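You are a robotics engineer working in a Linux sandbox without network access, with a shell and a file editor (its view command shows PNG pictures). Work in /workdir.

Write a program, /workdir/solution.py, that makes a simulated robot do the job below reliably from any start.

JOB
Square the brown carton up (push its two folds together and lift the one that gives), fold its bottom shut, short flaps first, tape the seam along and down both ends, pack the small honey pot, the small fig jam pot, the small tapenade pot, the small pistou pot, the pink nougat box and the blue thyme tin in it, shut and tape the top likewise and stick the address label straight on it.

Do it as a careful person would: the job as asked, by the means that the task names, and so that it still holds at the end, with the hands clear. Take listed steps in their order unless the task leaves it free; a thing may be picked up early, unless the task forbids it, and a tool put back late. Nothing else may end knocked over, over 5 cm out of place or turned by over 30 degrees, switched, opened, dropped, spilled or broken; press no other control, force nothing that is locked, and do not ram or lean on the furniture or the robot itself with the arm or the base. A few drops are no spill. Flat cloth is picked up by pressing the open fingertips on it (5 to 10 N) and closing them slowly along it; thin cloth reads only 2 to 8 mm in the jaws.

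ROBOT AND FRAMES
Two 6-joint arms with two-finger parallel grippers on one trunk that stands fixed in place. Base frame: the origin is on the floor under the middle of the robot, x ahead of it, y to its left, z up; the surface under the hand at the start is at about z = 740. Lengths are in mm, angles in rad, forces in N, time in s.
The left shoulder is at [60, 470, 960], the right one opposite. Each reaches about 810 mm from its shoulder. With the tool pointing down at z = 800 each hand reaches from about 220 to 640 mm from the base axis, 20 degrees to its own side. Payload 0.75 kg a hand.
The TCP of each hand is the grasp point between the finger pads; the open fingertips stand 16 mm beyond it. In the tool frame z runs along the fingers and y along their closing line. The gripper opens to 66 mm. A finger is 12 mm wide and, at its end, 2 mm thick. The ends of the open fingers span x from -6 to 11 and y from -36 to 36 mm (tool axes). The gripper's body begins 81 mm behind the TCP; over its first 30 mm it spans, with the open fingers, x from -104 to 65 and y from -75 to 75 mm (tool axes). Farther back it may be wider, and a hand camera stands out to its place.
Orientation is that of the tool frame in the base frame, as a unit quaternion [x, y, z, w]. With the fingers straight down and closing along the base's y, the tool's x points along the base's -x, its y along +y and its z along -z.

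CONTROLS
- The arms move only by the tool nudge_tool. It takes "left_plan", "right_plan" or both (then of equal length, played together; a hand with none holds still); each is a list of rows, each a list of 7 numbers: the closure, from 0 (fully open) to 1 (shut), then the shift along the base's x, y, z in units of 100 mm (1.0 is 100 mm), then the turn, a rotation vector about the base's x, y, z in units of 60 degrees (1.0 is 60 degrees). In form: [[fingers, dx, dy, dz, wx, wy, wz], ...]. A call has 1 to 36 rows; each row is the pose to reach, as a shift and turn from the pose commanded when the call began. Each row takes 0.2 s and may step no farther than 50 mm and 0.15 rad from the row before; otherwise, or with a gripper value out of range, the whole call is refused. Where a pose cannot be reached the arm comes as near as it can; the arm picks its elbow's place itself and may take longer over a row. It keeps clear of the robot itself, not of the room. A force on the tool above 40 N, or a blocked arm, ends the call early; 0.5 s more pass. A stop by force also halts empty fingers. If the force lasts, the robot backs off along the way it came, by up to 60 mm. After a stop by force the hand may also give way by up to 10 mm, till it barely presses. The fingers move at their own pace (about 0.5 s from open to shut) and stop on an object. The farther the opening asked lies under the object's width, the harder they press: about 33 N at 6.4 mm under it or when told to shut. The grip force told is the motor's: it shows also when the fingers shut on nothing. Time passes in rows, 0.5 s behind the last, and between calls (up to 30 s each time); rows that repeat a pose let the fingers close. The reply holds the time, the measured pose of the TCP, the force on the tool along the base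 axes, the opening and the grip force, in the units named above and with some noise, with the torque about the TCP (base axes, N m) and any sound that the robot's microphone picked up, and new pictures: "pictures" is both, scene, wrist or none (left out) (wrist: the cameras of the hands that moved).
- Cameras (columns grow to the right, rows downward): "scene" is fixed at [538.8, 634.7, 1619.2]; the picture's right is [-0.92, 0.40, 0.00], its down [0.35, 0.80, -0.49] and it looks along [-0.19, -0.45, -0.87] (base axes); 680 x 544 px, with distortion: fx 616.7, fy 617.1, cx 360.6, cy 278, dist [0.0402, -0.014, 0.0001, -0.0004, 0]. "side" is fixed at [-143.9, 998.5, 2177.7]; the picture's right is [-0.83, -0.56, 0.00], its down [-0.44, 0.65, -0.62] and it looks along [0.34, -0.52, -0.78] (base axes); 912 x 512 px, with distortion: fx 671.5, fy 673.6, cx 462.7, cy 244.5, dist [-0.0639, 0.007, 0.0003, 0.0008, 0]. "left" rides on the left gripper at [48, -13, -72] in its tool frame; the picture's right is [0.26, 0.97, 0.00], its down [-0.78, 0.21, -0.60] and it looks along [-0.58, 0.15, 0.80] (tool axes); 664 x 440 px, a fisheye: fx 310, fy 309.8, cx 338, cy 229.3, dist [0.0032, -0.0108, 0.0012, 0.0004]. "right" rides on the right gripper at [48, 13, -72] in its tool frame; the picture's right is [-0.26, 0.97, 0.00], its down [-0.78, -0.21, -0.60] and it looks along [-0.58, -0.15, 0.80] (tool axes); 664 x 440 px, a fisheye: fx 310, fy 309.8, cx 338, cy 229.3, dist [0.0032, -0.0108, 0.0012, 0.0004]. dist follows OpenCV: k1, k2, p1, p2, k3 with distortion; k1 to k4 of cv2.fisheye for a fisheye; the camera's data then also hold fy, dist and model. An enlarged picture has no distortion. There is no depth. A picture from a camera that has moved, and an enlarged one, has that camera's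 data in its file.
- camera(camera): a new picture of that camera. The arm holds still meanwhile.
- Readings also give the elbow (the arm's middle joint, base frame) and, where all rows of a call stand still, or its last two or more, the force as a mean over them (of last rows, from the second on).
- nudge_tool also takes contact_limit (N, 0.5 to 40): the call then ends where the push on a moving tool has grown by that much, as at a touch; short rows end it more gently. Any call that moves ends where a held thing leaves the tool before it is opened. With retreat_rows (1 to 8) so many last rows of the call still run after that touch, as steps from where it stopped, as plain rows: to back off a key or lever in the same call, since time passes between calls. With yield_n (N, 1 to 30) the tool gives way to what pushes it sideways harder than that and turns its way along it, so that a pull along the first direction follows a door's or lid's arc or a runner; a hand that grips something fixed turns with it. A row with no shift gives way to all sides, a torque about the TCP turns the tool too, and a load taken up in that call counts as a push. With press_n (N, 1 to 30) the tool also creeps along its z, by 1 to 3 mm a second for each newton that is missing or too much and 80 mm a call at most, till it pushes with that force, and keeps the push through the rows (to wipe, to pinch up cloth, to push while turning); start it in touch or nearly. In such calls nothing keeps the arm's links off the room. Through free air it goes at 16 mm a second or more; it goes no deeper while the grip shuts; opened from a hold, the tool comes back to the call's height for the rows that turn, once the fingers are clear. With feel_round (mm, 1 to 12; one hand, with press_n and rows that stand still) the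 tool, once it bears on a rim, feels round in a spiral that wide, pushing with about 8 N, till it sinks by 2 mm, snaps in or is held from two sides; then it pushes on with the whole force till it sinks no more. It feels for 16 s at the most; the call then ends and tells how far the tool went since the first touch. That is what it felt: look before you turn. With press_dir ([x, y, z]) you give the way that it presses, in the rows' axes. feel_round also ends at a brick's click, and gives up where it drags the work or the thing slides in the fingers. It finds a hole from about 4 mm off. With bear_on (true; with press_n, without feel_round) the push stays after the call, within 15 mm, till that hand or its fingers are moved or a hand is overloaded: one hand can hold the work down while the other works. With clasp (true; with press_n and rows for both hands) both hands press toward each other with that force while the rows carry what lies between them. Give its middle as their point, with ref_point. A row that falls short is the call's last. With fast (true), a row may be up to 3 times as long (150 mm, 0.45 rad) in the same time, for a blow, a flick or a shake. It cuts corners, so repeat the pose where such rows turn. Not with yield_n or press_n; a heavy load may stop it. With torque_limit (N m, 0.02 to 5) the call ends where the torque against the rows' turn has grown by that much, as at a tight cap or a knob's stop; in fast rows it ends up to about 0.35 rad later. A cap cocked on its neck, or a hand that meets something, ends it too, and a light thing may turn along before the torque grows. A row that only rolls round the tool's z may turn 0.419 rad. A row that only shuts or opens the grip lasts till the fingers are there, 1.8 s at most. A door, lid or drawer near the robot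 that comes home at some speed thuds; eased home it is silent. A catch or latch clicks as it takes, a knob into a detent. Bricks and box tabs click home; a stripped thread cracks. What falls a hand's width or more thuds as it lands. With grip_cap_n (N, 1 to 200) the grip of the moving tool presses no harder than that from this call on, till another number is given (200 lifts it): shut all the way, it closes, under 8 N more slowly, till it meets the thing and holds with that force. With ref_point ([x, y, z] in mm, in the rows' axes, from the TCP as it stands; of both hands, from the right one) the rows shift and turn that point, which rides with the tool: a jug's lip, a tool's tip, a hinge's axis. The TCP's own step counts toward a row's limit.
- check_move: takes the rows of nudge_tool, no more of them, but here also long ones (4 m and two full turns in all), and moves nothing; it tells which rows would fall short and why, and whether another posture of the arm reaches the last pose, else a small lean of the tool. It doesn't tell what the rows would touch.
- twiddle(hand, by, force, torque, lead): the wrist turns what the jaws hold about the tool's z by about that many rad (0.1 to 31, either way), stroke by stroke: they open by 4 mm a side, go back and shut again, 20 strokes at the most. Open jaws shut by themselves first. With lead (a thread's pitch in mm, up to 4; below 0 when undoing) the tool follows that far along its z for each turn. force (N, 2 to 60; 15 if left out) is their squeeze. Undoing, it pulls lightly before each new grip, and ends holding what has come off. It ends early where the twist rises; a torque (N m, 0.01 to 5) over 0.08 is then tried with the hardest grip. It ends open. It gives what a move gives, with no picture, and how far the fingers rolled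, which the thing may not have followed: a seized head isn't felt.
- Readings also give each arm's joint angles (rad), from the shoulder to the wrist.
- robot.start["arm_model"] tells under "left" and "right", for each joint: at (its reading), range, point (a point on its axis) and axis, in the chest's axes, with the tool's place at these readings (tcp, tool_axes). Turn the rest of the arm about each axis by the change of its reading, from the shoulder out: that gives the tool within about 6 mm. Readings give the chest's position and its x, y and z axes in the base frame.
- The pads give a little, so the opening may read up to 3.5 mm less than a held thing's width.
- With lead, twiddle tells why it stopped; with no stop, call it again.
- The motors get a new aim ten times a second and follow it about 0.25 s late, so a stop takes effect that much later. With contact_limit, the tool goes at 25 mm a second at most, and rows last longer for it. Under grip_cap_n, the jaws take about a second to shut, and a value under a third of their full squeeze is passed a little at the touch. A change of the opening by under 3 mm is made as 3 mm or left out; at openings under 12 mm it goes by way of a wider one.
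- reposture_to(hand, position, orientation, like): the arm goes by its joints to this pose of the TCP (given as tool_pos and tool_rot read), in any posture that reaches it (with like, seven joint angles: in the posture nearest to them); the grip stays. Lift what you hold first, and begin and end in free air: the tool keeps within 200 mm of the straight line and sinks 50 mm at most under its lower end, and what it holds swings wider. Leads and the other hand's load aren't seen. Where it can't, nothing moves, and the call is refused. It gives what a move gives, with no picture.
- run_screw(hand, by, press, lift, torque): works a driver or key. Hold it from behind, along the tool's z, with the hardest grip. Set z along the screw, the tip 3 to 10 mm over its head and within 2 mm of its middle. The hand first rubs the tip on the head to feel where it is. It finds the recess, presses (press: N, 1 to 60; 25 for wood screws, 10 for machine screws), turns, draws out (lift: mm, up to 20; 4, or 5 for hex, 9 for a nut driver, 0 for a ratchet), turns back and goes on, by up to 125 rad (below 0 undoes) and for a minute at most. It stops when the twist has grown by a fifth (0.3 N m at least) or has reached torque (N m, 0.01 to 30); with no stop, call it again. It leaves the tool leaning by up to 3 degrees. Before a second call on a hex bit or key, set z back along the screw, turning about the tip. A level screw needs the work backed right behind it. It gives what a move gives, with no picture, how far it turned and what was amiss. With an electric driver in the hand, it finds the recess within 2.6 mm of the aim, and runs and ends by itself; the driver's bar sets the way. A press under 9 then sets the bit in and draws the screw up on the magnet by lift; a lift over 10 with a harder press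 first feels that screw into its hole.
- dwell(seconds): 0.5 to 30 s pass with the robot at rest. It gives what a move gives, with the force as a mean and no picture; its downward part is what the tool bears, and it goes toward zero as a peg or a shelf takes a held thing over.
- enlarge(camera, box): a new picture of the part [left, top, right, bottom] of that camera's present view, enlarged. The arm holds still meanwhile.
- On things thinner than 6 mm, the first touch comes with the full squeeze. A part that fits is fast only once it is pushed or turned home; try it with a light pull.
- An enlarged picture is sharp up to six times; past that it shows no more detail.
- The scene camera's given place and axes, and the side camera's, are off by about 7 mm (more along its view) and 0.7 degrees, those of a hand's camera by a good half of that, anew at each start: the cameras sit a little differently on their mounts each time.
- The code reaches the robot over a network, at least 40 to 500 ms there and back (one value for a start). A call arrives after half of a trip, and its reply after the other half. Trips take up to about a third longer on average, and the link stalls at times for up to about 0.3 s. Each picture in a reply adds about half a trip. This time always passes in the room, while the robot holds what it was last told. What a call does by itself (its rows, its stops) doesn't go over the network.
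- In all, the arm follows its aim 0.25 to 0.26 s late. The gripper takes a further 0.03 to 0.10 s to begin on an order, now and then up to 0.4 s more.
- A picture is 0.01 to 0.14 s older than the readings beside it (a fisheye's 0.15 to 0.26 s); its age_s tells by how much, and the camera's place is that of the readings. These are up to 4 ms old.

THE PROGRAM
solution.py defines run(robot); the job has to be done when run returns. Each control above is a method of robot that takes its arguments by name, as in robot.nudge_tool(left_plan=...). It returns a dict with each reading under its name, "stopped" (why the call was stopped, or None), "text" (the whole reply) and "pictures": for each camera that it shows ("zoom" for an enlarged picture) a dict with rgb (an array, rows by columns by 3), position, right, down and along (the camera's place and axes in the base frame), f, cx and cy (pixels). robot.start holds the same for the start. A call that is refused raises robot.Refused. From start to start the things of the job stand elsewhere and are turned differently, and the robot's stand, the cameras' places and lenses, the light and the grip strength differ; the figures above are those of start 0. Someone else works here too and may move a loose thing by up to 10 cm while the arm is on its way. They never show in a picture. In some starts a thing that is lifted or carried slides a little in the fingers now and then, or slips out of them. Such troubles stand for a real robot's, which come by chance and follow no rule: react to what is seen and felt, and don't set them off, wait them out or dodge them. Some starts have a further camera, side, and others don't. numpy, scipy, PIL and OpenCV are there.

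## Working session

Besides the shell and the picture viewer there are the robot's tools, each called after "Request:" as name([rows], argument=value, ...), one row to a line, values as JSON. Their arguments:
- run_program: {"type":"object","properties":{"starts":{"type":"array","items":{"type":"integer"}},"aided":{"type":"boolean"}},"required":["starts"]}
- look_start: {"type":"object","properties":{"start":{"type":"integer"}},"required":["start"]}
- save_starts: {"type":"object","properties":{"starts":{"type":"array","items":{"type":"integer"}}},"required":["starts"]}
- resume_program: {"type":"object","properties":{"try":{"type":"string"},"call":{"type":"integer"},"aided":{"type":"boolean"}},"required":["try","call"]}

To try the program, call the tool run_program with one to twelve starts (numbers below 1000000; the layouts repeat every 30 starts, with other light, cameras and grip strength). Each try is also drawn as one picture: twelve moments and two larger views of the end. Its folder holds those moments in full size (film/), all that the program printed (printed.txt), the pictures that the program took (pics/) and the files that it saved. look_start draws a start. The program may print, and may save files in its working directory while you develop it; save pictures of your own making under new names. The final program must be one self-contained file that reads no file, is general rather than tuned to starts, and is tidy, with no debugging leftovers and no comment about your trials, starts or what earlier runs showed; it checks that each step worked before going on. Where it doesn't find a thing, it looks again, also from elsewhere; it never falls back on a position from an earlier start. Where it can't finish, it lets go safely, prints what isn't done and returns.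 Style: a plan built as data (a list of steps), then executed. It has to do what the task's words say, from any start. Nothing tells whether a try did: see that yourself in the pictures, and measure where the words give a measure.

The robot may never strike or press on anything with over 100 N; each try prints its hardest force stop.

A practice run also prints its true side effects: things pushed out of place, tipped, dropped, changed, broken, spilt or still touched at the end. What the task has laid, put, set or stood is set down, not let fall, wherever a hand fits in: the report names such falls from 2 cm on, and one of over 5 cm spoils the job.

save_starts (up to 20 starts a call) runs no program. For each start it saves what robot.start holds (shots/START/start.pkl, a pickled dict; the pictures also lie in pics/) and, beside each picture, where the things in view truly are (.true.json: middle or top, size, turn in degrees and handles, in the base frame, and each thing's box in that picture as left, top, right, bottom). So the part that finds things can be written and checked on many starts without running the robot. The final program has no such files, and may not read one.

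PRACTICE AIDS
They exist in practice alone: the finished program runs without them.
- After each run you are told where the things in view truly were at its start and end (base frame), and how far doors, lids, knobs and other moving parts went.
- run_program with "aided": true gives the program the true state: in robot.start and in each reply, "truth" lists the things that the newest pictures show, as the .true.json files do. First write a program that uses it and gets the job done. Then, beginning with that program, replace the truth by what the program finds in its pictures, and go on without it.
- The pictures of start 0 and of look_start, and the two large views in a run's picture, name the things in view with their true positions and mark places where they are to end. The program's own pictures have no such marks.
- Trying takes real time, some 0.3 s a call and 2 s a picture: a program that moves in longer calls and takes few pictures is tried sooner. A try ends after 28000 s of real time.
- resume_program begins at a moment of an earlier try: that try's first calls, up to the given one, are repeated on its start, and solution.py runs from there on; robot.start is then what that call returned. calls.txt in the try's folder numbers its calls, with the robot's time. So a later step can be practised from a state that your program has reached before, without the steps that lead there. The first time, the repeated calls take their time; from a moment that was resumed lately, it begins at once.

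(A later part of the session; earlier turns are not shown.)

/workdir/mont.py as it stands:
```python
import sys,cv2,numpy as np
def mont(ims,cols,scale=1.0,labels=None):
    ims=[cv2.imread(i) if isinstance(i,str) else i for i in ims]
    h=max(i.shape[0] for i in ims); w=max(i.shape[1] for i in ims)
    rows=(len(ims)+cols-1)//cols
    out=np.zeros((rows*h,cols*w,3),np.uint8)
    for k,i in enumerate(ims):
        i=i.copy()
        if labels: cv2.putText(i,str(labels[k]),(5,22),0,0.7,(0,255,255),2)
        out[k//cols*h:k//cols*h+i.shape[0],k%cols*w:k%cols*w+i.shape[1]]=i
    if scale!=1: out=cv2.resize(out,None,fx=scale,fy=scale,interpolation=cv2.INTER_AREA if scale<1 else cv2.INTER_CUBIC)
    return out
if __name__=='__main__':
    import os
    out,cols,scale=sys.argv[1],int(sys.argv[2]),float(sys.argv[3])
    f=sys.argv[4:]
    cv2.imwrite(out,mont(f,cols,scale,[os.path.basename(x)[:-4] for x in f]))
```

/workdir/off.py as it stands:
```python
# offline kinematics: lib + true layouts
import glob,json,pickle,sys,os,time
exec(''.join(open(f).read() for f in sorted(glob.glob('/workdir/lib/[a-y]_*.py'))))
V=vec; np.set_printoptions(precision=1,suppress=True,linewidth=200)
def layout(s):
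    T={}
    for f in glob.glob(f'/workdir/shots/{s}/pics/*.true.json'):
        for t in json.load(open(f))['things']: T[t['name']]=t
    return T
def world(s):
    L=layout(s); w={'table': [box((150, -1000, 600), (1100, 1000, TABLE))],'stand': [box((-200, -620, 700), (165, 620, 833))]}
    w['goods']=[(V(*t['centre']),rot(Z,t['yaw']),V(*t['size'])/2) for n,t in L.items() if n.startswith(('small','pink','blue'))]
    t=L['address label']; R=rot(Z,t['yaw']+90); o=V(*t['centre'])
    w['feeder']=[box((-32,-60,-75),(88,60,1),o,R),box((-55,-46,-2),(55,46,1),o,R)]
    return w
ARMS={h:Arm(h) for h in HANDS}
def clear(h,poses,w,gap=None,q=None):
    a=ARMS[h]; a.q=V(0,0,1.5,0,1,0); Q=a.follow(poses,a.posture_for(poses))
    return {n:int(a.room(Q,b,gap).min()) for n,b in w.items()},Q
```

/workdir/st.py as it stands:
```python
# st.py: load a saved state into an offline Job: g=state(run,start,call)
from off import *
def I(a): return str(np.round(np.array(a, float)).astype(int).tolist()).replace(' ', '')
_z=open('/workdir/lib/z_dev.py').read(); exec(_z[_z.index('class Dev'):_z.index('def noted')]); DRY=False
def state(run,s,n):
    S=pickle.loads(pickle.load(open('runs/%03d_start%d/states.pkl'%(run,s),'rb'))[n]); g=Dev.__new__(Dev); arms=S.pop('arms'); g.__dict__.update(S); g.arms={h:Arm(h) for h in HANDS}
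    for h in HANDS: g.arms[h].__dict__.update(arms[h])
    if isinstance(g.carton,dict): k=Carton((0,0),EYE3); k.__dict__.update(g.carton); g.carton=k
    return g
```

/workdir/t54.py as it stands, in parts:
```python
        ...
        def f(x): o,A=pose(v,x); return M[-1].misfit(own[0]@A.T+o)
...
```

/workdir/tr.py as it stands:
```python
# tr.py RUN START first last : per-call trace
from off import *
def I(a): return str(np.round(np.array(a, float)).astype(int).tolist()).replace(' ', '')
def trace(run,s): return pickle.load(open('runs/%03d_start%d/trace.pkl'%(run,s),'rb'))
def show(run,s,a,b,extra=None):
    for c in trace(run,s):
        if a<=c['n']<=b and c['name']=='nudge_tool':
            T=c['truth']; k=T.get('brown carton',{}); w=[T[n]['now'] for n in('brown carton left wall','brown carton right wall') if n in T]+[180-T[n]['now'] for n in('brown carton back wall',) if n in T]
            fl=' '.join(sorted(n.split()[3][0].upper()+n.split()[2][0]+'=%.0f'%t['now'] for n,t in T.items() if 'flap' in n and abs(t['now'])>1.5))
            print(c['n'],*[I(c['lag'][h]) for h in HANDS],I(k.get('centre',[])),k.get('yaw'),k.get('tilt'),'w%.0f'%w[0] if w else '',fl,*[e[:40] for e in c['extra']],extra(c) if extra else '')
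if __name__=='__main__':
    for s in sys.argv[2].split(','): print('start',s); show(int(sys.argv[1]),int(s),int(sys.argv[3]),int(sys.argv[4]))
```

View /workdir/v/a.png

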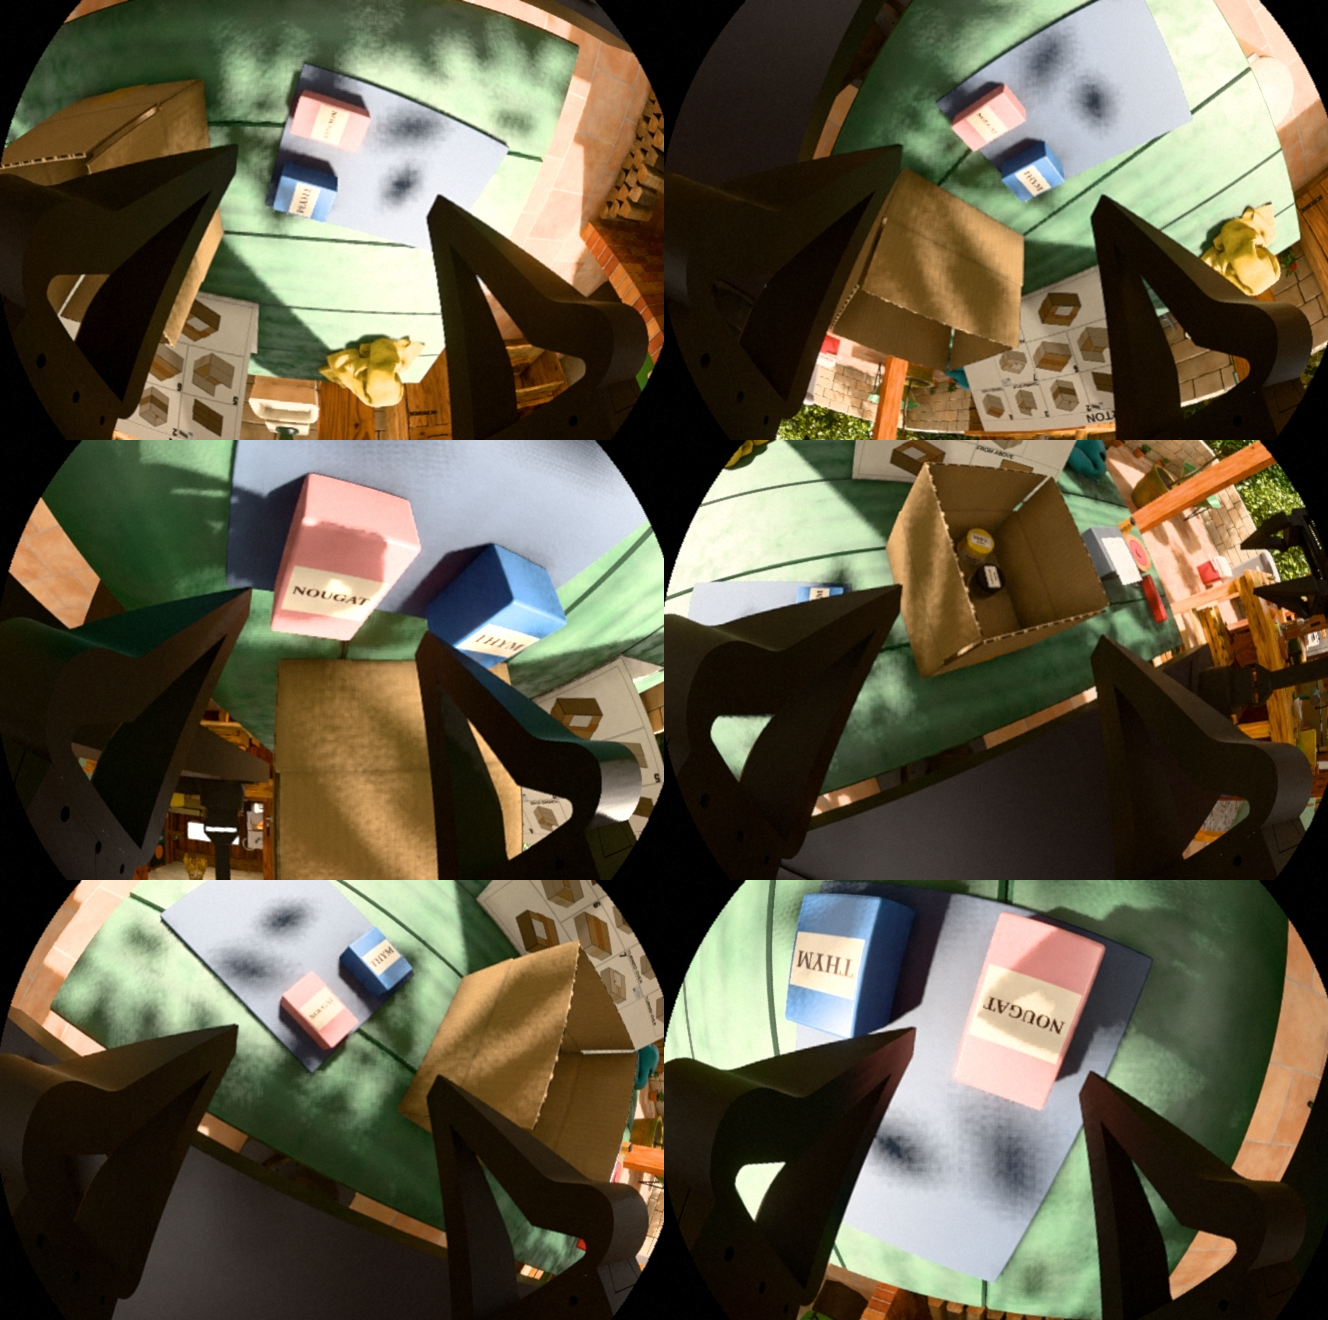

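Request:
run_program(starts=[4029,4036], aided=true)

```text
start 4029: the program ran to its end; ended at 984 s after 545 calls; force stops 0; side effects: none; picture: runs/088_start4029/film.png
truly, at the start (base frame, mm): brown carton middle [367.0, 104.0, 742.0], turned -80.0 degrees; small honey pot middle [413.0, 413.0, 769.0], turned -78.0 degrees; brown carton inside top [328.0, 97.0, 838.0], turned -80.0 degrees; small fig jam pot middle [431.0, 327.0, 769.0], turned -78.0 degrees; small tapenade pot middle [333.0, 396.0, 769.0], turned -78.0 degrees; small pistou pot middle [351.0, 310.0, 769.0], turned -78.0 degrees; pink nougat box middle [253.0, 379.0, 762.0], turned -78.0 degrees; blue thyme tin middle [271.0, 293.0, 765.0], turned -78.0 degrees; address label middle [470.0, -263.0, 815.0], turned -91.0 degrees; red tape gun middle [387.0, -407.0, 769.0], turned -3.0 degrees; preserves board middle [342.0, 353.0, 744.0], turned -78.0 degrees; label feeder middle [498.0, -264.0, 777.0], turned -91.0 degrees; brown carton left wall middle [365.0, 114.0, 749.0], turned to 2.0 degrees (shut 90.0, open 0.0); brown carton left bottom flap middle [277.0, 98.0, 749.0], turned to 0.0 degrees (shut 90.0, open 0.0); brown carton left top flap middle [454.0, 130.0, 749.0], turned to 0.0 degrees (shut 90.0, open 0.0); brown carton front bottom flap middle [275.0, 88.0, 742.0], turned to 0.0 degrees (shut 90.0, open 0.0)
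truly, at the end (base frame, mm): brown carton middle [405.0, 68.0, 787.0], turned 1.0 degrees; small honey pot middle [483.0, -72.0, 768.0], turned 136.0 degrees; brown carton inside top [407.0, -28.0, 748.0], turned 1.0 degrees; small fig jam pot middle [475.0, 8.0, 768.0], turned -57.0 degrees; small tapenade pot middle [420.0, -66.0, 768.0], turned -10.0 degrees; small pistou pot middle [422.0, 9.0, 768.0], turned -77.0 degrees; pink nougat box middle [352.0, -61.0, 761.0], turned -89.0 degrees; blue thyme tin middle [349.0, -2.0, 764.0], turned -89.0 degrees; address label middle [411.0, 8.0, 835.0], turned -90.0 degrees; red tape gun middle [389.0, -404.0, 769.0], turned -2.0 degrees; preserves board middle [342.0, 353.0, 744.0], turned -78.0 degrees; label feeder middle [498.0, -264.0, 777.0], turned -91.0 degrees; brown carton back wall middle [413.0, -125.0, 787.0], turned to 91.5 degrees (shut 90.0, open 0.0); brown carton back top flap middle [412.0, -77.0, 833.0], turned to 90.2 degrees (shut 90.0, open 0.0); brown carton left top flap middle [351.0, -28.0, 829.0], turned to 90.0 degrees (shut 90.0, open 0.0); brown carton front top flap middle [406.0, 20.0, 833.0], turned to 90.2 degrees (shut 90.0, open 0.0)
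truly, parts that move: brown carton left wall turns from 90 (shut) to 0 (open) degrees: 2 at the start, 2 to 135 on the way, 88.5 at the end; brown carton left bottom flap turns from 90 (shut) to 0 (open) degrees: 0 at the start, 0 to 124.2 on the way, 89.8 at the end; brown carton left top flap turns from 90 (shut) to 0 (open) degrees: 0 at the start, 0 to 108.3 on the way, 90 at the end; brown carton front bottom flap turns from 90 (shut) to 0 (open) degrees: 0 at the start, -1.9 to 90.4 on the way, 90 at the end; brown carton back bottom flap turns from 90 (shut) to 0 (open) degrees: 0 at the start, 0 to 90.3 on the way, 90 at the end; brown carton right bottom flap turns from 90 (shut) to 0 (open) degrees: -0 at the start, -0 to 124 on the way, 89.8 at the end; brown carton back wall turns from 90 (shut) to 0 (open) degrees: 178 at the start, 45 to 178 on the way, 91.5 at the end; brown carton right wall turns from 90 (shut) to 0 (open) degrees: 2 at the start, 2 to 135 on the way, 88.5 at the end
0#0 1#56 2#68 3#83 4#103 5#118 6#132 7#145 8#179 9#192 roller0[90,4,13] roller9[89,8,1] 10#230 11#235 12#235 13#250 14#264 15#276 16#296 17#316 18#336 19#356 20#377 21#398 22#412 23#423 24#454 25#467 roller2[86,4,9] roller7[89,7,1] 26#504 27#509 label [-4,0,1] label [2,-2,-1] 28#541 [end] #545 984s

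start 4036: the program ran to its end; ended at 810 s after 450 calls; force stops 0; side effects: none; picture: runs/088_start4036/film.png
truly, at the start (base frame, mm): brown carton middle [357.0, 73.0, 742.0], turned -86.0 degrees; small honey pot middle [375.0, 470.0, 769.0], turned -14.0 degrees; brown carton inside top [318.0, 70.0, 838.0], turned -86.0 degrees; small fig jam pot middle [461.0, 449.0, 769.0], turned -14.0 degrees; small tapenade pot middle [355.0, 391.0, 769.0], turned -14.0 degrees; small pistou pot middle [440.0, 369.0, 769.0], turned -14.0 degrees; pink nougat box middle [335.0, 312.0, 762.0], turned -14.0 degrees; blue thyme tin middle [420.0, 290.0, 765.0], turned -14.0 degrees; address label middle [431.0, -306.0, 815.0], turned -84.0 degrees; brown carton left bottom flap middle [267.0, 77.0, 749.0], turned to 0.0 degrees (shut 90.0, open 0.0); brown carton front bottom flap middle [264.0, 66.0, 742.0], turned to 0.0 degrees (shut 90.0, open 0.0); brown carton left wall middle [357.0, 83.0, 749.0], turned to 2.0 degrees (shut 90.0, open 0.0); brown carton back bottom flap middle [277.0, -123.0, 752.0], turned to 0.0 degrees (shut 90.0, open 0.0); brown carton back wall middle [370.0, -117.0, 752.0], turned to 178.0 degrees (shut 90.0, open 0.0); brown carton left top flap middle [446.0, 89.0, 749.0], turned to 0.0 degrees (shut 90.0, open 0.0); brown carton front top flap middle [451.0, 79.0, 742.0], turned to 0.0 degrees (shut 90.0, open 0.0)
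truly, at the end (base frame, mm): brown carton middle [404.0, 171.0, 787.0], turned 0.0 degrees; small honey pot middle [480.0, 34.0, 768.0], turned -111.0 degrees; brown carton inside top [404.0, 75.0, 748.0], turned 0.0 degrees; small fig jam pot middle [475.0, 110.0, 768.0], turned -54.0 degrees; small tapenade pot middle [416.0, 34.0, 768.0], turned -9.0 degrees; small pistou pot middle [419.0, 111.0, 768.0], turned -33.0 degrees; pink nougat box middle [335.0, 312.0, 762.0], turned -14.0 degrees; blue thyme tin middle [420.0, 290.0, 765.0], turned -14.0 degrees; address label middle [431.0, -306.0, 815.0], turned -84.0 degrees; brown carton front top flap middle [404.0, 170.0, 881.0], turned to 1.2 degrees (shut 90.0, open 0.0); label feeder middle [459.0, -303.0, 777.0], turned -84.0 degrees; preserves board middle [398.0, 380.0, 744.0], turned -14.0 degrees; red tape gun middle [428.0, -452.0, 769.0], turned 2.0 degrees; brown carton left top flap middle [300.0, 74.0, 877.0], turned to 0.0 degrees (shut 90.0, open 0.0); brown carton right top flap middle [513.0, 75.0, 877.0], turned to 1.1 degrees (shut 90.0, open 0.0); brown carton front bottom flap middle [404.0, 123.0, 742.0], turned to 90.1 degrees (shut 90.0, open 0.0)
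truly, parts that move: brown carton left bottom flap turns from 90 (shut) to 0 (open) degrees: 0 at the start, 0 to 124.1 on the way, 89.9 at the end; brown carton front bottom flap turns from 90 (shut) to 0 (open) degrees: 0 at the start, -1.3 to 90.3 on the way, 90.1 at the end; brown carton left wall turns from 90 (shut) to 0 (open) degrees: 2 at the start, 2 to 135 on the way, 88.2 at the end; brown carton back bottom flap turns from 90 (shut) to 0 (open) degrees: 0 at the start, 0 to 90.3 on the way, 90.1 at the end; brown carton back wall turns from 90 (shut) to 0 (open) degrees: 178 at the start, 45 to 178 on the way, 91.8 at the end; brown carton left top flap turns from 90 (shut) to 0 (open) degrees: 0 at the start, 0 to 0 on the way, 0 at the end; brown carton front top flap turns from 90 (shut) to 0 (open) degrees: 0 at the start, 0 to 4.6 on the way, 1.2 at the end; brown carton back top flap turns from 90 (shut) to 0 (open) degrees: 0 at the start, -0.2 to 0.1 on the way, 0.1 at the end
0#0 1#56 (label unseen #59) (label unseen #62) 2#71 3#86 4#106 5#121 6#135 7#148 8#182 9#195 roller3[91,1,7] roller6[95,3,0] 10#234 11#239 12#239 13#253 14#269 15#280 16#300 17#320 18#340 19#360 (nougat box unseen #369) Could not pack the nougat box: the nougat box is not where it was.
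(nougat box unseen #380) (nougat box unseen #389) Could not pack the nougat box: the nougat box is not where it was.
(nougat box unseen #406) Could not pack the nougat box: the nougat box is not where it was.
(nougat box unseen #423) Could not pack the nougat box: the nougat box is not where it was.
(nougat box unseen #434) (nougat box unseen #443) Could not pack the nougat box: the nougat box is not where it was.
GAVE UP 19 443
```

```bash
cd /workdir; ls runs/087_start4029/pics | grep png | tr '\n' ' '; sed -n 190,250p runs/087_start4029/calls.txt | cut -c1-220; cat t70.py; cat vv.py; cat t81.py
```

```text
000_left.png 000_right.png 000_scene.png 000_side.png 002_right.png 005_right.png 010_right.png 015_right.png 018_right.png 023_right.png 028_right.png 032_right.png 038_left.png 043_left.png 048_left.png 051_left.png 056_left.png 061_left.png 065_left.png 071_right.png 075_right.png 078_left.png 082_left.png 086_right.png 100_right.png 125_left.png 143_left.png 158_left.png 173_left.png 211_right.png 214_right.png 220_right.png 230_left.png 239_left.png 255_left.png 259_left.png 266_left.png 269_left.png 279_right.png 285_right.png 297_left.png 307_left.png 324_left.png 327_left.png 330_left.png 334_left.png 337_left.png 340_left.png 347_left.png 357_right.png 363_right.png 375_left.png 385_left.png 400_left.png 403_left.png 406_left.png 410_left.png 415_left.png 418_left.png 423_left.png 431_left.png 434_left.png 443_right.png 449_right.png 461_left.png 471_left.png 486_left.png 489_left.png 492_left.png 496_left.png 501_left.png 504_left.png 508_left.png 516_left.png 519_left.png 190 340.5 s nudge_tool
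191 343.5 s nudge_tool
192 345.4 s nudge_tool
193 352.0 s nudge_tool
194 353.0 s dwell
195 353.1 s camera
196 356.2 s nudge_tool
197 358.1 s nudge_tool
198 359.1 s nudge_tool
199 361.5 s nudge_tool
200 364.9 s nudge_tool
201 366.7 s nudge_tool
202 367.5 s nudge_tool
203 368.6 s dwell
204 368.6 s camera
205 374.5 s nudge_tool
206 379.9 s nudge_tool
207 386.0 s nudge_tool
208 388.8 s nudge_tool
209 390.9 s nudge_tool
210 392.1 s nudge_tool
211 393.9 s nudge_tool
212 397.1 s nudge_tool
213 402.4 s nudge_tool
214 405.7 s nudge_tool
215 413.1 s nudge_tool
216 414.6 s reposture_to
217 415.6 s dwell
218 415.7 s camera
219 418.1 s reposture_to
220 419.1 s dwell
221 419.2 s camera
222 421.0 s nudge_tool
223 421.8 s nudge_tool
224 422.9 s nudge_tool
225 423.7 s nudge_tool
226 425.6 s reposture_to
227 426.7 s dwell
228 426.7 s camera
229 429.0 s reposture_to
230 430.0 s dwell
231 430.1 s camera
232 432.1 s nudge_tool
233 433.7 s nudge_tool
234 439.0 s nudge_tool
235 440.8 s nudge_tool
236 442.1 s nudge_tool
237 443.7 s reposture_to
238 444.6 s nudge_tool
239 445.7 s dwell
240 445.7 s camera
241 447.9 s nudge_tool
242 449.4 s reposture_to
243 450.4 s nudge_tool
244 451.1 s nudge_tool
245 452.2 s dwell
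246 452.2 s camera
247 454.2 s nudge_tool
248 455.7 s nudge_tool
249 461.1 s nudge_tool
250 464.1 s nudge_tool
from vv import *
vs=views(83,7,lambda m:m['step']==16); ims=[]
for v in vs:
    im=bgr(v,False)
    for a in v.m.get('asked',[]):
        if a[0]=='good':
            f=place_good(v,*a[1:]); print(v.n,a[1],None if f is None else I(f),'%.2f'%place_good.score, I(tplace(v,a[1])) if tplace(v,a[1]) is not None else '')
            if f is not None: cv2.putText(im,a[1][:3],tuple(v.project(V(*f[:2],a[4]+42)[None])[0].astype(int)),0,.6,(0,0,255),2)
    ims.append(im)
show(ims[:4],2,.9)
from off import *
from mont import mont
def load_views(run,s):
    L=pickle.load(open('runs/%03d_start%d/views.pkl'%(run,s),'rb')); A={h:Arm(h) for h in HANDS}; out=[]
    for d in L:
        for h in HANDS:
            A[h].q=d['q'][h]; A[h].gap=d['gap'][h]; A[h].grip=1-min(d['gap'][h],66)/66
            if 'errors' in d: A[h].errors=d['errors'][h].copy(); A[h].cargo=d['cargo'][h]
        pic={**d['pic'],'rgb':cv2.imdecode(d['pic']['rgb'],1)}; v=View(A[d['h']],A[OTHER[d['h']]],pic); v.raw=pic['rgb']; v.tag=d['tag']; v.truth=d['truth']; v.d=d; out.append(v)
    return out,A
def bgr(v,mask=True):
    im=v.raw[...,::-1].copy()
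    if mask: im[cv2.morphologyEx(v.free,cv2.MORPH_GRADIENT,np.ones((2,2)))>0]=(255,0,255)
    return im
def dots(im,uv,col=(0,0,255),r=1):
    for p in uv:
        if np.isfinite(p).all() and abs(p).max()<5000: cv2.circle(im,tuple(np.round(p*16).astype(int)),int(16*r),col,-1,cv2.LINE_AA,4)
    return im
def show(ims,cols,scale=1,labels=None): cv2.imwrite('/workdir/v/a.png',mont(ims,cols,scale,labels))
if os.path.exists('/workdir/v/a.png'): os.remove('/workdir/v/a.png')
def I(a): return str(np.round(np.array(a, float)).astype(int).tolist()).replace(' ', '')
def views(run,s,pick=lambda m:True):
    """Views of a run (metas.pkl); v.m holds the meta, v.carton the expected carton."""
    d='/workdir/runs/%03d_start%d/'%(run,s); M=pickle.load(open(d+'metas.pkl','rb')); F=[f for f in sorted(glob.glob(d+'pics/*.png')) if not os.path.basename(f).startswith('000')]; out=[]
    for (n,m),f in zip(M.items(),F[-len(M):] if len(F)>len(M) and 'resumed' in next(iter(M.values())) else F):
        if not pick(m): continue
        A={h:Arm(h) for h in HANDS}
        for h in HANDS:
            for k in('q','gap','errors','cargo','grip'): setattr(A[h],k,m[k][h])
        pic={**m['pic'],'rgb':cv2.imread(f)[...,::-1]}; v=View(A[m['h']],A[OTHER[m['h']]],pic); v.raw=pic['rgb']; v.m=m; v.tag=m['tag']; v.n=n; v.name=f'{run}/{s}/{m["step"]}'; v.carton=None
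        if m['carton']: v.carton=Carton((0,0),EYE3); v.carton.__dict__.update(m['carton'])
        out.append(v)
    return out
def tpoint(v,p): g=v.m['gauge']; return rot(Z,g[2])@V(*p)+V(*g[:2],0)
def tplace(v,name,turn=0,off=(0,0,0)):
    t=[t for n,t in v.m['truth'].items() if n.endswith(name)]
    if not t: return None
    t=t[0]; a=t['yaw']+turn+v.m['gauge'][2]; return V(*(tpoint(v,t['centre'])+rot(Z,a)@off)[:2],a)
# t81.py RUN starts : close-ups of an unaided run
import sys,glob,json,os,re,cv2,numpy as np
run=int(sys.argv[1]); rows=[]
def load(f):
    c=json.load(open(f[:-4]+'.json')); c['f_']=f; c['h']=f.split('_')[-1][0]; return c
def crop(c,target,half):
    im=cv2.imread(c['f_']); p=np.array(c['position']); A=np.array([c[k] for k in('right','down','along')]); z=target-p; d=np.linalg.norm(z); z/=d
    up=np.array([1.,0,0]) if z[2]<-.8 else np.array([0,0,1.]); x=np.cross(z,up); x/=np.linalg.norm(x); y=np.cross(z,x)
    u,v=np.meshgrid(np.linspace(-1,1,200)*half/d,np.linspace(-.85,.85,170)*half/d); r=(z+u[...,None]*x+v[...,None]*y)@A.T
    n=np.hypot(r[...,0],r[...,1])+1e-9; a=np.arctan2(n,r[...,2])
    return cv2.remap(im,np.float32(c['cx']+c['f']*r[...,0]*a/n),np.float32(c['cy']+c['f']*r[...,1]*a/n),cv2.INTER_CUBIC)
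for s in sys.argv[2:]:
    C=[load(f) for f in sorted(glob.glob('runs/%03d_start%s/pics/*.png'%(run,s))) if not os.path.basename(f).startswith('000')]
    seq=''.join(c['h'] for c in C); M=[m for m in re.finditer('rr+(l{6,})',seq) if m.start()>15]; row=[]
    def pick(cs,target,near):
        def off(c):
            d=target-np.array(c['position']); n=np.linalg.norm(d); return abs(n-near)/40+abs(np.degrees(np.arccos(d@c['along']/n))-18)/8
        return min(cs,key=off)
    first=[m for m in M if len(m.group(1))>=6][0]; last=M[-1]
    for m,mid in((first,np.array([397,-42,928.])),(last,np.array([404,-30,833.]))):
        cs=[c for c in C[m.start(1)+3:m.start(1)+10] if c['h']=='l']
        near=[c for c in cs if c['position'][0]<mid[0]-150 and c['position'][2]<mid[2]+140]; far=[c for c in cs if c['position'][0]>mid[0]+125]
        row+=[crop(cs[0],mid,135),crop(near[0] if near else cs[1],mid+[-108,0,-30],80),crop(far[-1] if far else cs[2],mid+[108,0,-30],80)]
        if m is first:
            t=np.array([400,75,780.]); top=[c for c in C[m.end(1):last.start()]+C[m.start(1):m.end(1)] if c['h']=='l' and np.hypot(*(np.array(c['position'])-t)[:2])<115 and c['position'][2]<1130]
            row.append(crop(max(top,key=lambda c:c['f_']),t,135))
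    row.append(crop(C[-1],mid,135)); r=np.hstack(row); cv2.putText(r,s,(2,14),0,.5,(0,0,255),2); rows.append(r)
cv2.imwrite('v/a.png',np.vstack(rows))
```

```bash
cd /workdir; python3 - <<'P'
import cv2,glob,numpy as np
from mont import mont
n=['230_left','239_left','255_left','259_left','297_left','307_left','324_left','327_left','330_left']
ims=[cv2.imread('runs/087_start4029/pics/%s.png'%k) for k in n]
cv2.imwrite('v/a.png',mont(ims,3,.8,n))
P
```

```text
(no output)
```

View /workdir/v/a.png

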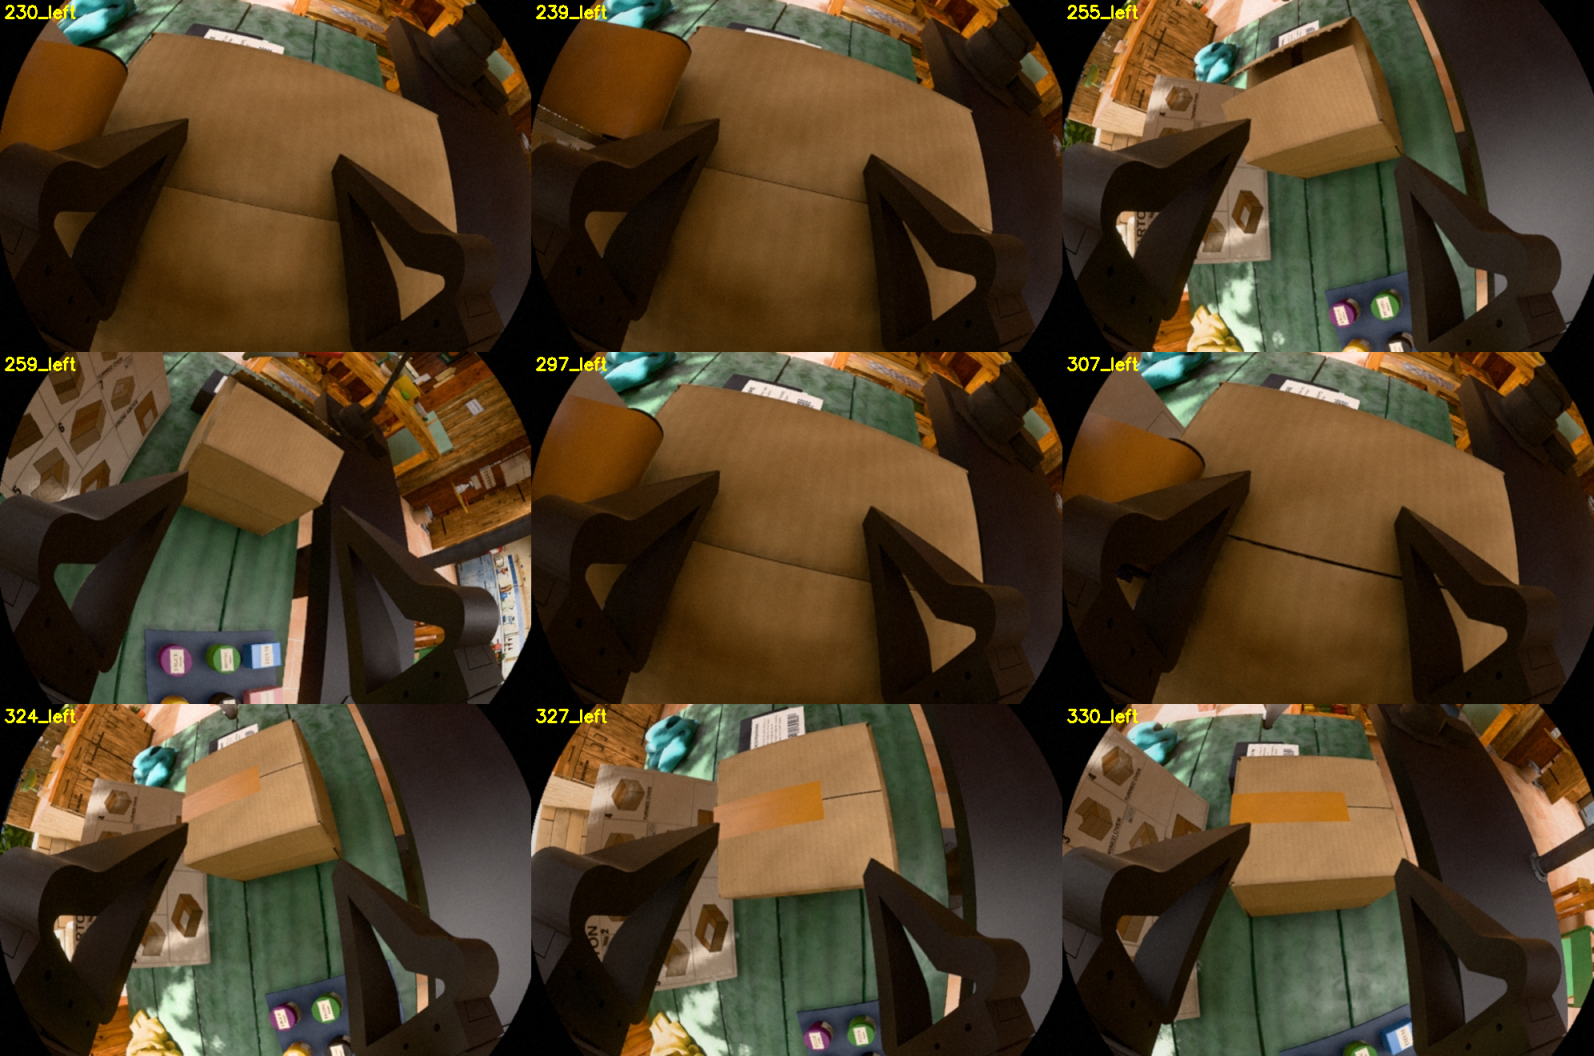

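```bash
cd /workdir; ls runs/088_start4029/pics | grep png | tr '\n' ' ' | cut -c300-900; python3 - <<'P'
import cv2,glob,numpy as np
from mont import mont
fs=['088_start4029/pics/230_left','088_start4029/pics/239_left']+['087_start4029/pics/%s_left'%k for k in (230,239,297,307,375,385,461,471)]
import os
fs=[f for f in fs if os.path.exists('runs/%s.png'%f)]
ims=[cv2.resize(np.uint8(255*(cv2.imread('runs/%s.png'%f)[0:260,0:400]/255.)**.7),None,fx=1,fy=1) for f in fs]
cv2.imwrite('v/a.png',mont(ims,4,1,[f[:3]+f[-9:-5] for f in fs]))
P
cat t58.py; cat t78.py
```

```text
82_left.png 086_right.png 100_right.png 125_left.png 143_left.png 159_left.png 174_left.png 212_right.png 215_right.png 221_right.png 231_left.png 240_left.png 258_left.png 261_left.png 264_left.png 268_left.png 290_left.png 305_left.png 317_right.png 320_left.png 326_left.png 339_left.png 342_left.png 347_left.png 360_left.png 363_left.png 368_left.png 381_left.png 384_left.png 389_left.png 402_left.png 405_left.png 411_left.png 424_left.png 427_left.png 433_left.png 446_left.png 460_left.png 472_left.png 504_right.png 507_right.png 514_right.png 522_left.png 531_left.png 546_left.png 549_left
# t58.py RUN starts : roller in the TRUE carton frame during the far leg (all tapings)
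from st import *
run=int(sys.argv[1])
for s in map(int,sys.argv[2].split(',')):
  T=pickle.load(open(f'runs/{run:03d}_start{s}/trace.pkl','rb')); S=pickle.load(open(f'runs/{run:03d}_start{s}/states.pkl','rb'))
  for step in (9,25):
    n0=[n for n in S if pickle.loads(S[n])['step']==step]
    if not n0: continue
    g=state(run,s,n0[0]); c=g.carton; pt=g.point; R_=[t for t in T if t['step']==step and t['name']=='nudge_tool']; out=[]
    for i,t in enumerate(R_):
        if t['gap']['right']<24.5 or t['gap']['right']>35: out.append(None); continue
        k=t['truth'].get('red tape gun'); p,R=t['pose']['right']; G=R@GUN_GRIP.T; g.now=t['truth']
        if not k: continue
        tc,x,r,n=g.true_carton(c)
        h=pt(k['handles'][0]); d=unit(pt(k['centre'])-h); w=unit(G[:,2]-d*(G[:,2]@d)); u=rot(w,-10.36)@d; r=h+234.5*u-33.5*np.cross(w,u); uu=G.T@u
        q=(r-tc.at(0,0,RIM+14))@tc.axes
        out.append(I([*q,np.degrees(np.arctan2(uu[1],uu[0])),np.degrees(np.arcsin(u@tc.axes[:,1]))])+'r'*sum(e.count('rip') for e in t['extra'] if 'heard' in e)+'S'*any('snap' in e for e in t['extra']))
    line=[]
    for o in out+[None]:
        if o: line.append(o)
        elif line:
            if len(sys.argv)>3 or line[0][1]!='-': print(run,s,step,'F%.0f'%R_[0].get('grasp',{'right':0})['right'],*line[:3])
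            line=[]
from tr import *
import glob
for d in sorted(glob.glob('runs/08[345]_start*')):
    run,s=int(d[5:8]),int(d.split('start')[1]); T=trace(run,s); M=pickle.load(open(d+'/metas.pkl','rb')); out=[]
    for k,c in enumerate(T):
        if c['n'] in M and M[c['n']]['tag']=='roller' and T[k+1]['pose']['right'][0][2]<c['pose']['right'][0][2]-40:
            near=[j for j in range(k+8,min(k+24,len(T))) if T[j]['step']==c['step'] and T[j]['name']=='nudge_tool' and T[j]['force']['right'][0]<-8 and T[j]['pose']['right'][0][0]<330]
            out.append('%d g%.0f far%.0f top%.0f gap%.1f>%.1f'%(c['step'],c['grasp']['right'],T[k+2]['rlag'][0],T[k+6]['rlag'][2],c['gap']['right'],T[k+6]['gap']['right']))
    print(run,s,' | '.join(out))
```

View /workdir/v/a.png

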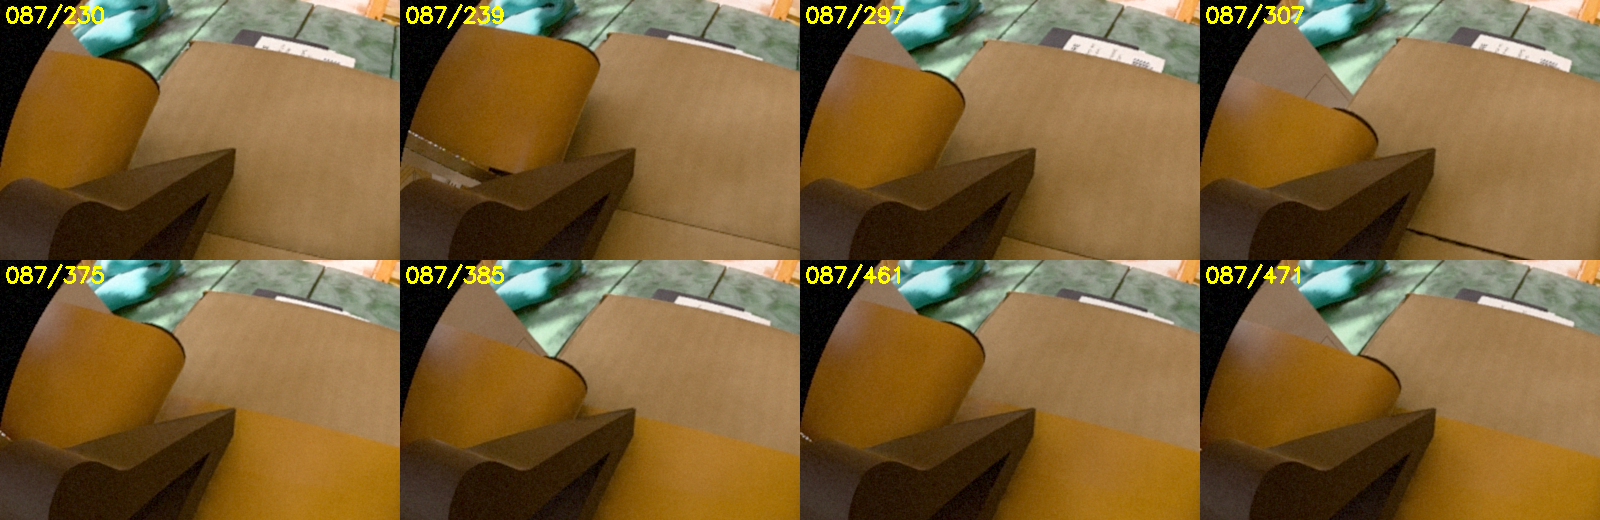

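```bash
cd /workdir; sed -n 1,75p lib/e_sight.py; cat runs/087_start4029/pics/239_left.json; cat off.py | head -30
```

```text
# ---------------------------------------------------------------- pictures from the hands' cameras

def cast(origin, rays, boxes):
    """How far each ray goes until it meets one of the boxes."""
    best = np.full(len(rays), np.inf)
    for middle, axes, half in boxes:
        o, d = (origin - middle) @ axes, rays @ axes + 1e-9
        a, b = (-half - o) / d, (half - o) / d
        enter, leave = np.minimum(a, b).max(1), np.maximum(a, b).min(1)
        best = np.where((enter < leave) & (enter > 0), np.minimum(enter, best), best)
    return best


def sample(image, uv):
    flat = np.vstack([uv.reshape(-1, 2), [0, 0]]).astype(np.float32)[:, None]
    parts = [cv2.remap(image, flat[k:k + 30000], None, cv2.INTER_LINEAR) for k in range(0, len(flat), 30000)]
    return np.concatenate(parts)[:-1].reshape(uv.shape[:-1] + image.shape[2:])


class View:
    """A fisheye picture, the joint readings that go with it, and which of its pixels the robot does not hide."""

    def __init__(self, arm, other, picture):
        self.arm, self.q = arm, arm.q
        p, R = arm.read_pose(arm.q)
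        self.mount = R.T @ (picture['position'] - p), R.T @ np.array([picture[k] for k in ('right', 'down', 'along')]).T
        self.focus, self.centre, self.dist = vec(picture['f'], picture['fy']), vec(picture['cx'], picture['cy']), picture['dist']
        self.rgb = cv2.GaussianBlur(picture['rgb'].astype(np.float32), (0, 0), .7)
        self.camera = self.pose()
        rows, columns = self.rgb.shape[:2]
        uv = np.stack(np.meshgrid(np.arange(1.5, columns, 4), np.arange(1.5, rows, 4)), -1)
        p, R = arm.pose()
        fingers = [(p + R @ c, R, half + 1.5) for name, (c, _, half) in hand_boxes(arm.side, arm.gap).items() if 'finger' in name]
        rays = self.rays(uv.reshape(-1, 2))
        own, others = (np.isfinite(cast(self.camera[0], rays, boxes)).reshape(uv.shape[:2]) for boxes in (fingers, other.boxes()))
        own &= cv2.erode(self.rgb.max(-1), np.ones((7, 7)))[2::4, 2::4] < 100
        hidden = own | others | (norm(uv - self.centre) > 1.04 * self.focus[0])
        self.free = cv2.resize(np.float32(~hidden), (columns, rows), interpolation=cv2.INTER_NEAREST)

    def pose(self, errors=None):
        e = self.arm.errors if errors is None else errors
        p, R = self.arm.pose(self.q, e)
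        return p + R @ (self.mount[0] + e[12:15]), R @ expm(np.radians(e[15:18])) @ self.mount[1]

    def stretch(self, angle):
        return 1 + sum(k * np.minimum(angle, 1.3) ** (2 * n + 2) for n, k in enumerate(self.dist))

    def project(self, points, camera=None):
        origin, axes = camera or self.camera
        d = (points - origin) @ axes
        r = norm(d[..., :2]) + 1e-9
        angle = np.arctan2(r, d[..., 2])
        return self.centre + self.focus * d[..., :2] * (angle * self.stretch(angle) / r)[..., None]

    def rays(self, uv):
        xy = (uv - self.centre) / self.focus
        r = angle = norm(xy) + 1e-9
        for _ in range(5):
            angle = r / self.stretch(angle)
        return np.column_stack([xy * (np.sin(angle) / r)[:, None], np.cos(angle)]) @ self.camera[1].T

    def across(self, points, along, out):
        """Where edge points lie in the picture, and the unit steps across their edges there, toward out."""
        uv = self.project(points)
        step = unit(self.project(points + along) - uv)[:, ::-1] * [1, -1]
        return uv, step * np.sign(((self.project(points + out) - uv) * step).sum(1))[:, None]

    def trace(self, uv, step, like, reach):
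        """For each expected edge point: how far along its step a thing of this likeness ends, or nan."""
        s = np.arange(-reach - 4, reach + 5)
        line = uv[:, None] + step[:, None] * s[:, None]
        rgb, free = sample(self.rgb, line), sample(self.free, line) > .99
        alike = like(rgb)
{"position": [417.9, -16.4, 1008.3], "right": [-0.9817, -0.116, 0.151], "down": [-0.1618, 0.9266, -0.3396], "along": [-0.1005, -0.3579, -0.9284], "f": 310.0, "cx": 338.0, "cy": 229.3, "fy": 309.8, "dist": [0.0032, -0.0108, 0.0012, 0.0004], "model": "fisheye", "age_s": 0.24}# offline kinematics: lib + true layouts
import glob,json,pickle,sys,os,time
exec(''.join(open(f).read() for f in sorted(glob.glob('/workdir/lib/[a-y]_*.py'))))
V=vec; np.set_printoptions(precision=1,suppress=True,linewidth=200)
def layout(s):
    T={}
    for f in glob.glob(f'/workdir/shots/{s}/pics/*.true.json'):
        for t in json.load(open(f))['things']: T[t['name']]=t
    return T
def world(s):
    L=layout(s); w={'table': [box((150, -1000, 600), (1100, 1000, TABLE))],'stand': [box((-200, -620, 700), (165, 620, 833))]}
    w['goods']=[(V(*t['centre']),rot(Z,t['yaw']),V(*t['size'])/2) for n,t in L.items() if n.startswith(('small','pink','blue'))]
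    t=L['address label']; R=rot(Z,t['yaw']+90); o=V(*t['centre'])
    w['feeder']=[box((-32,-60,-75),(88,60,1),o,R),box((-55,-46,-2),(55,46,1),o,R)]
    return w
ARMS={h:Arm(h) for h in HANDS}
def clear(h,poses,w,gap=None,q=None):
    a=ARMS[h]; a.q=V(0,0,1.5,0,1,0); Q=a.follow(poses,a.posture_for(poses))
    return {n:int(a.room(Q,b,gap).min()) for n,b in w.items()},Q
```

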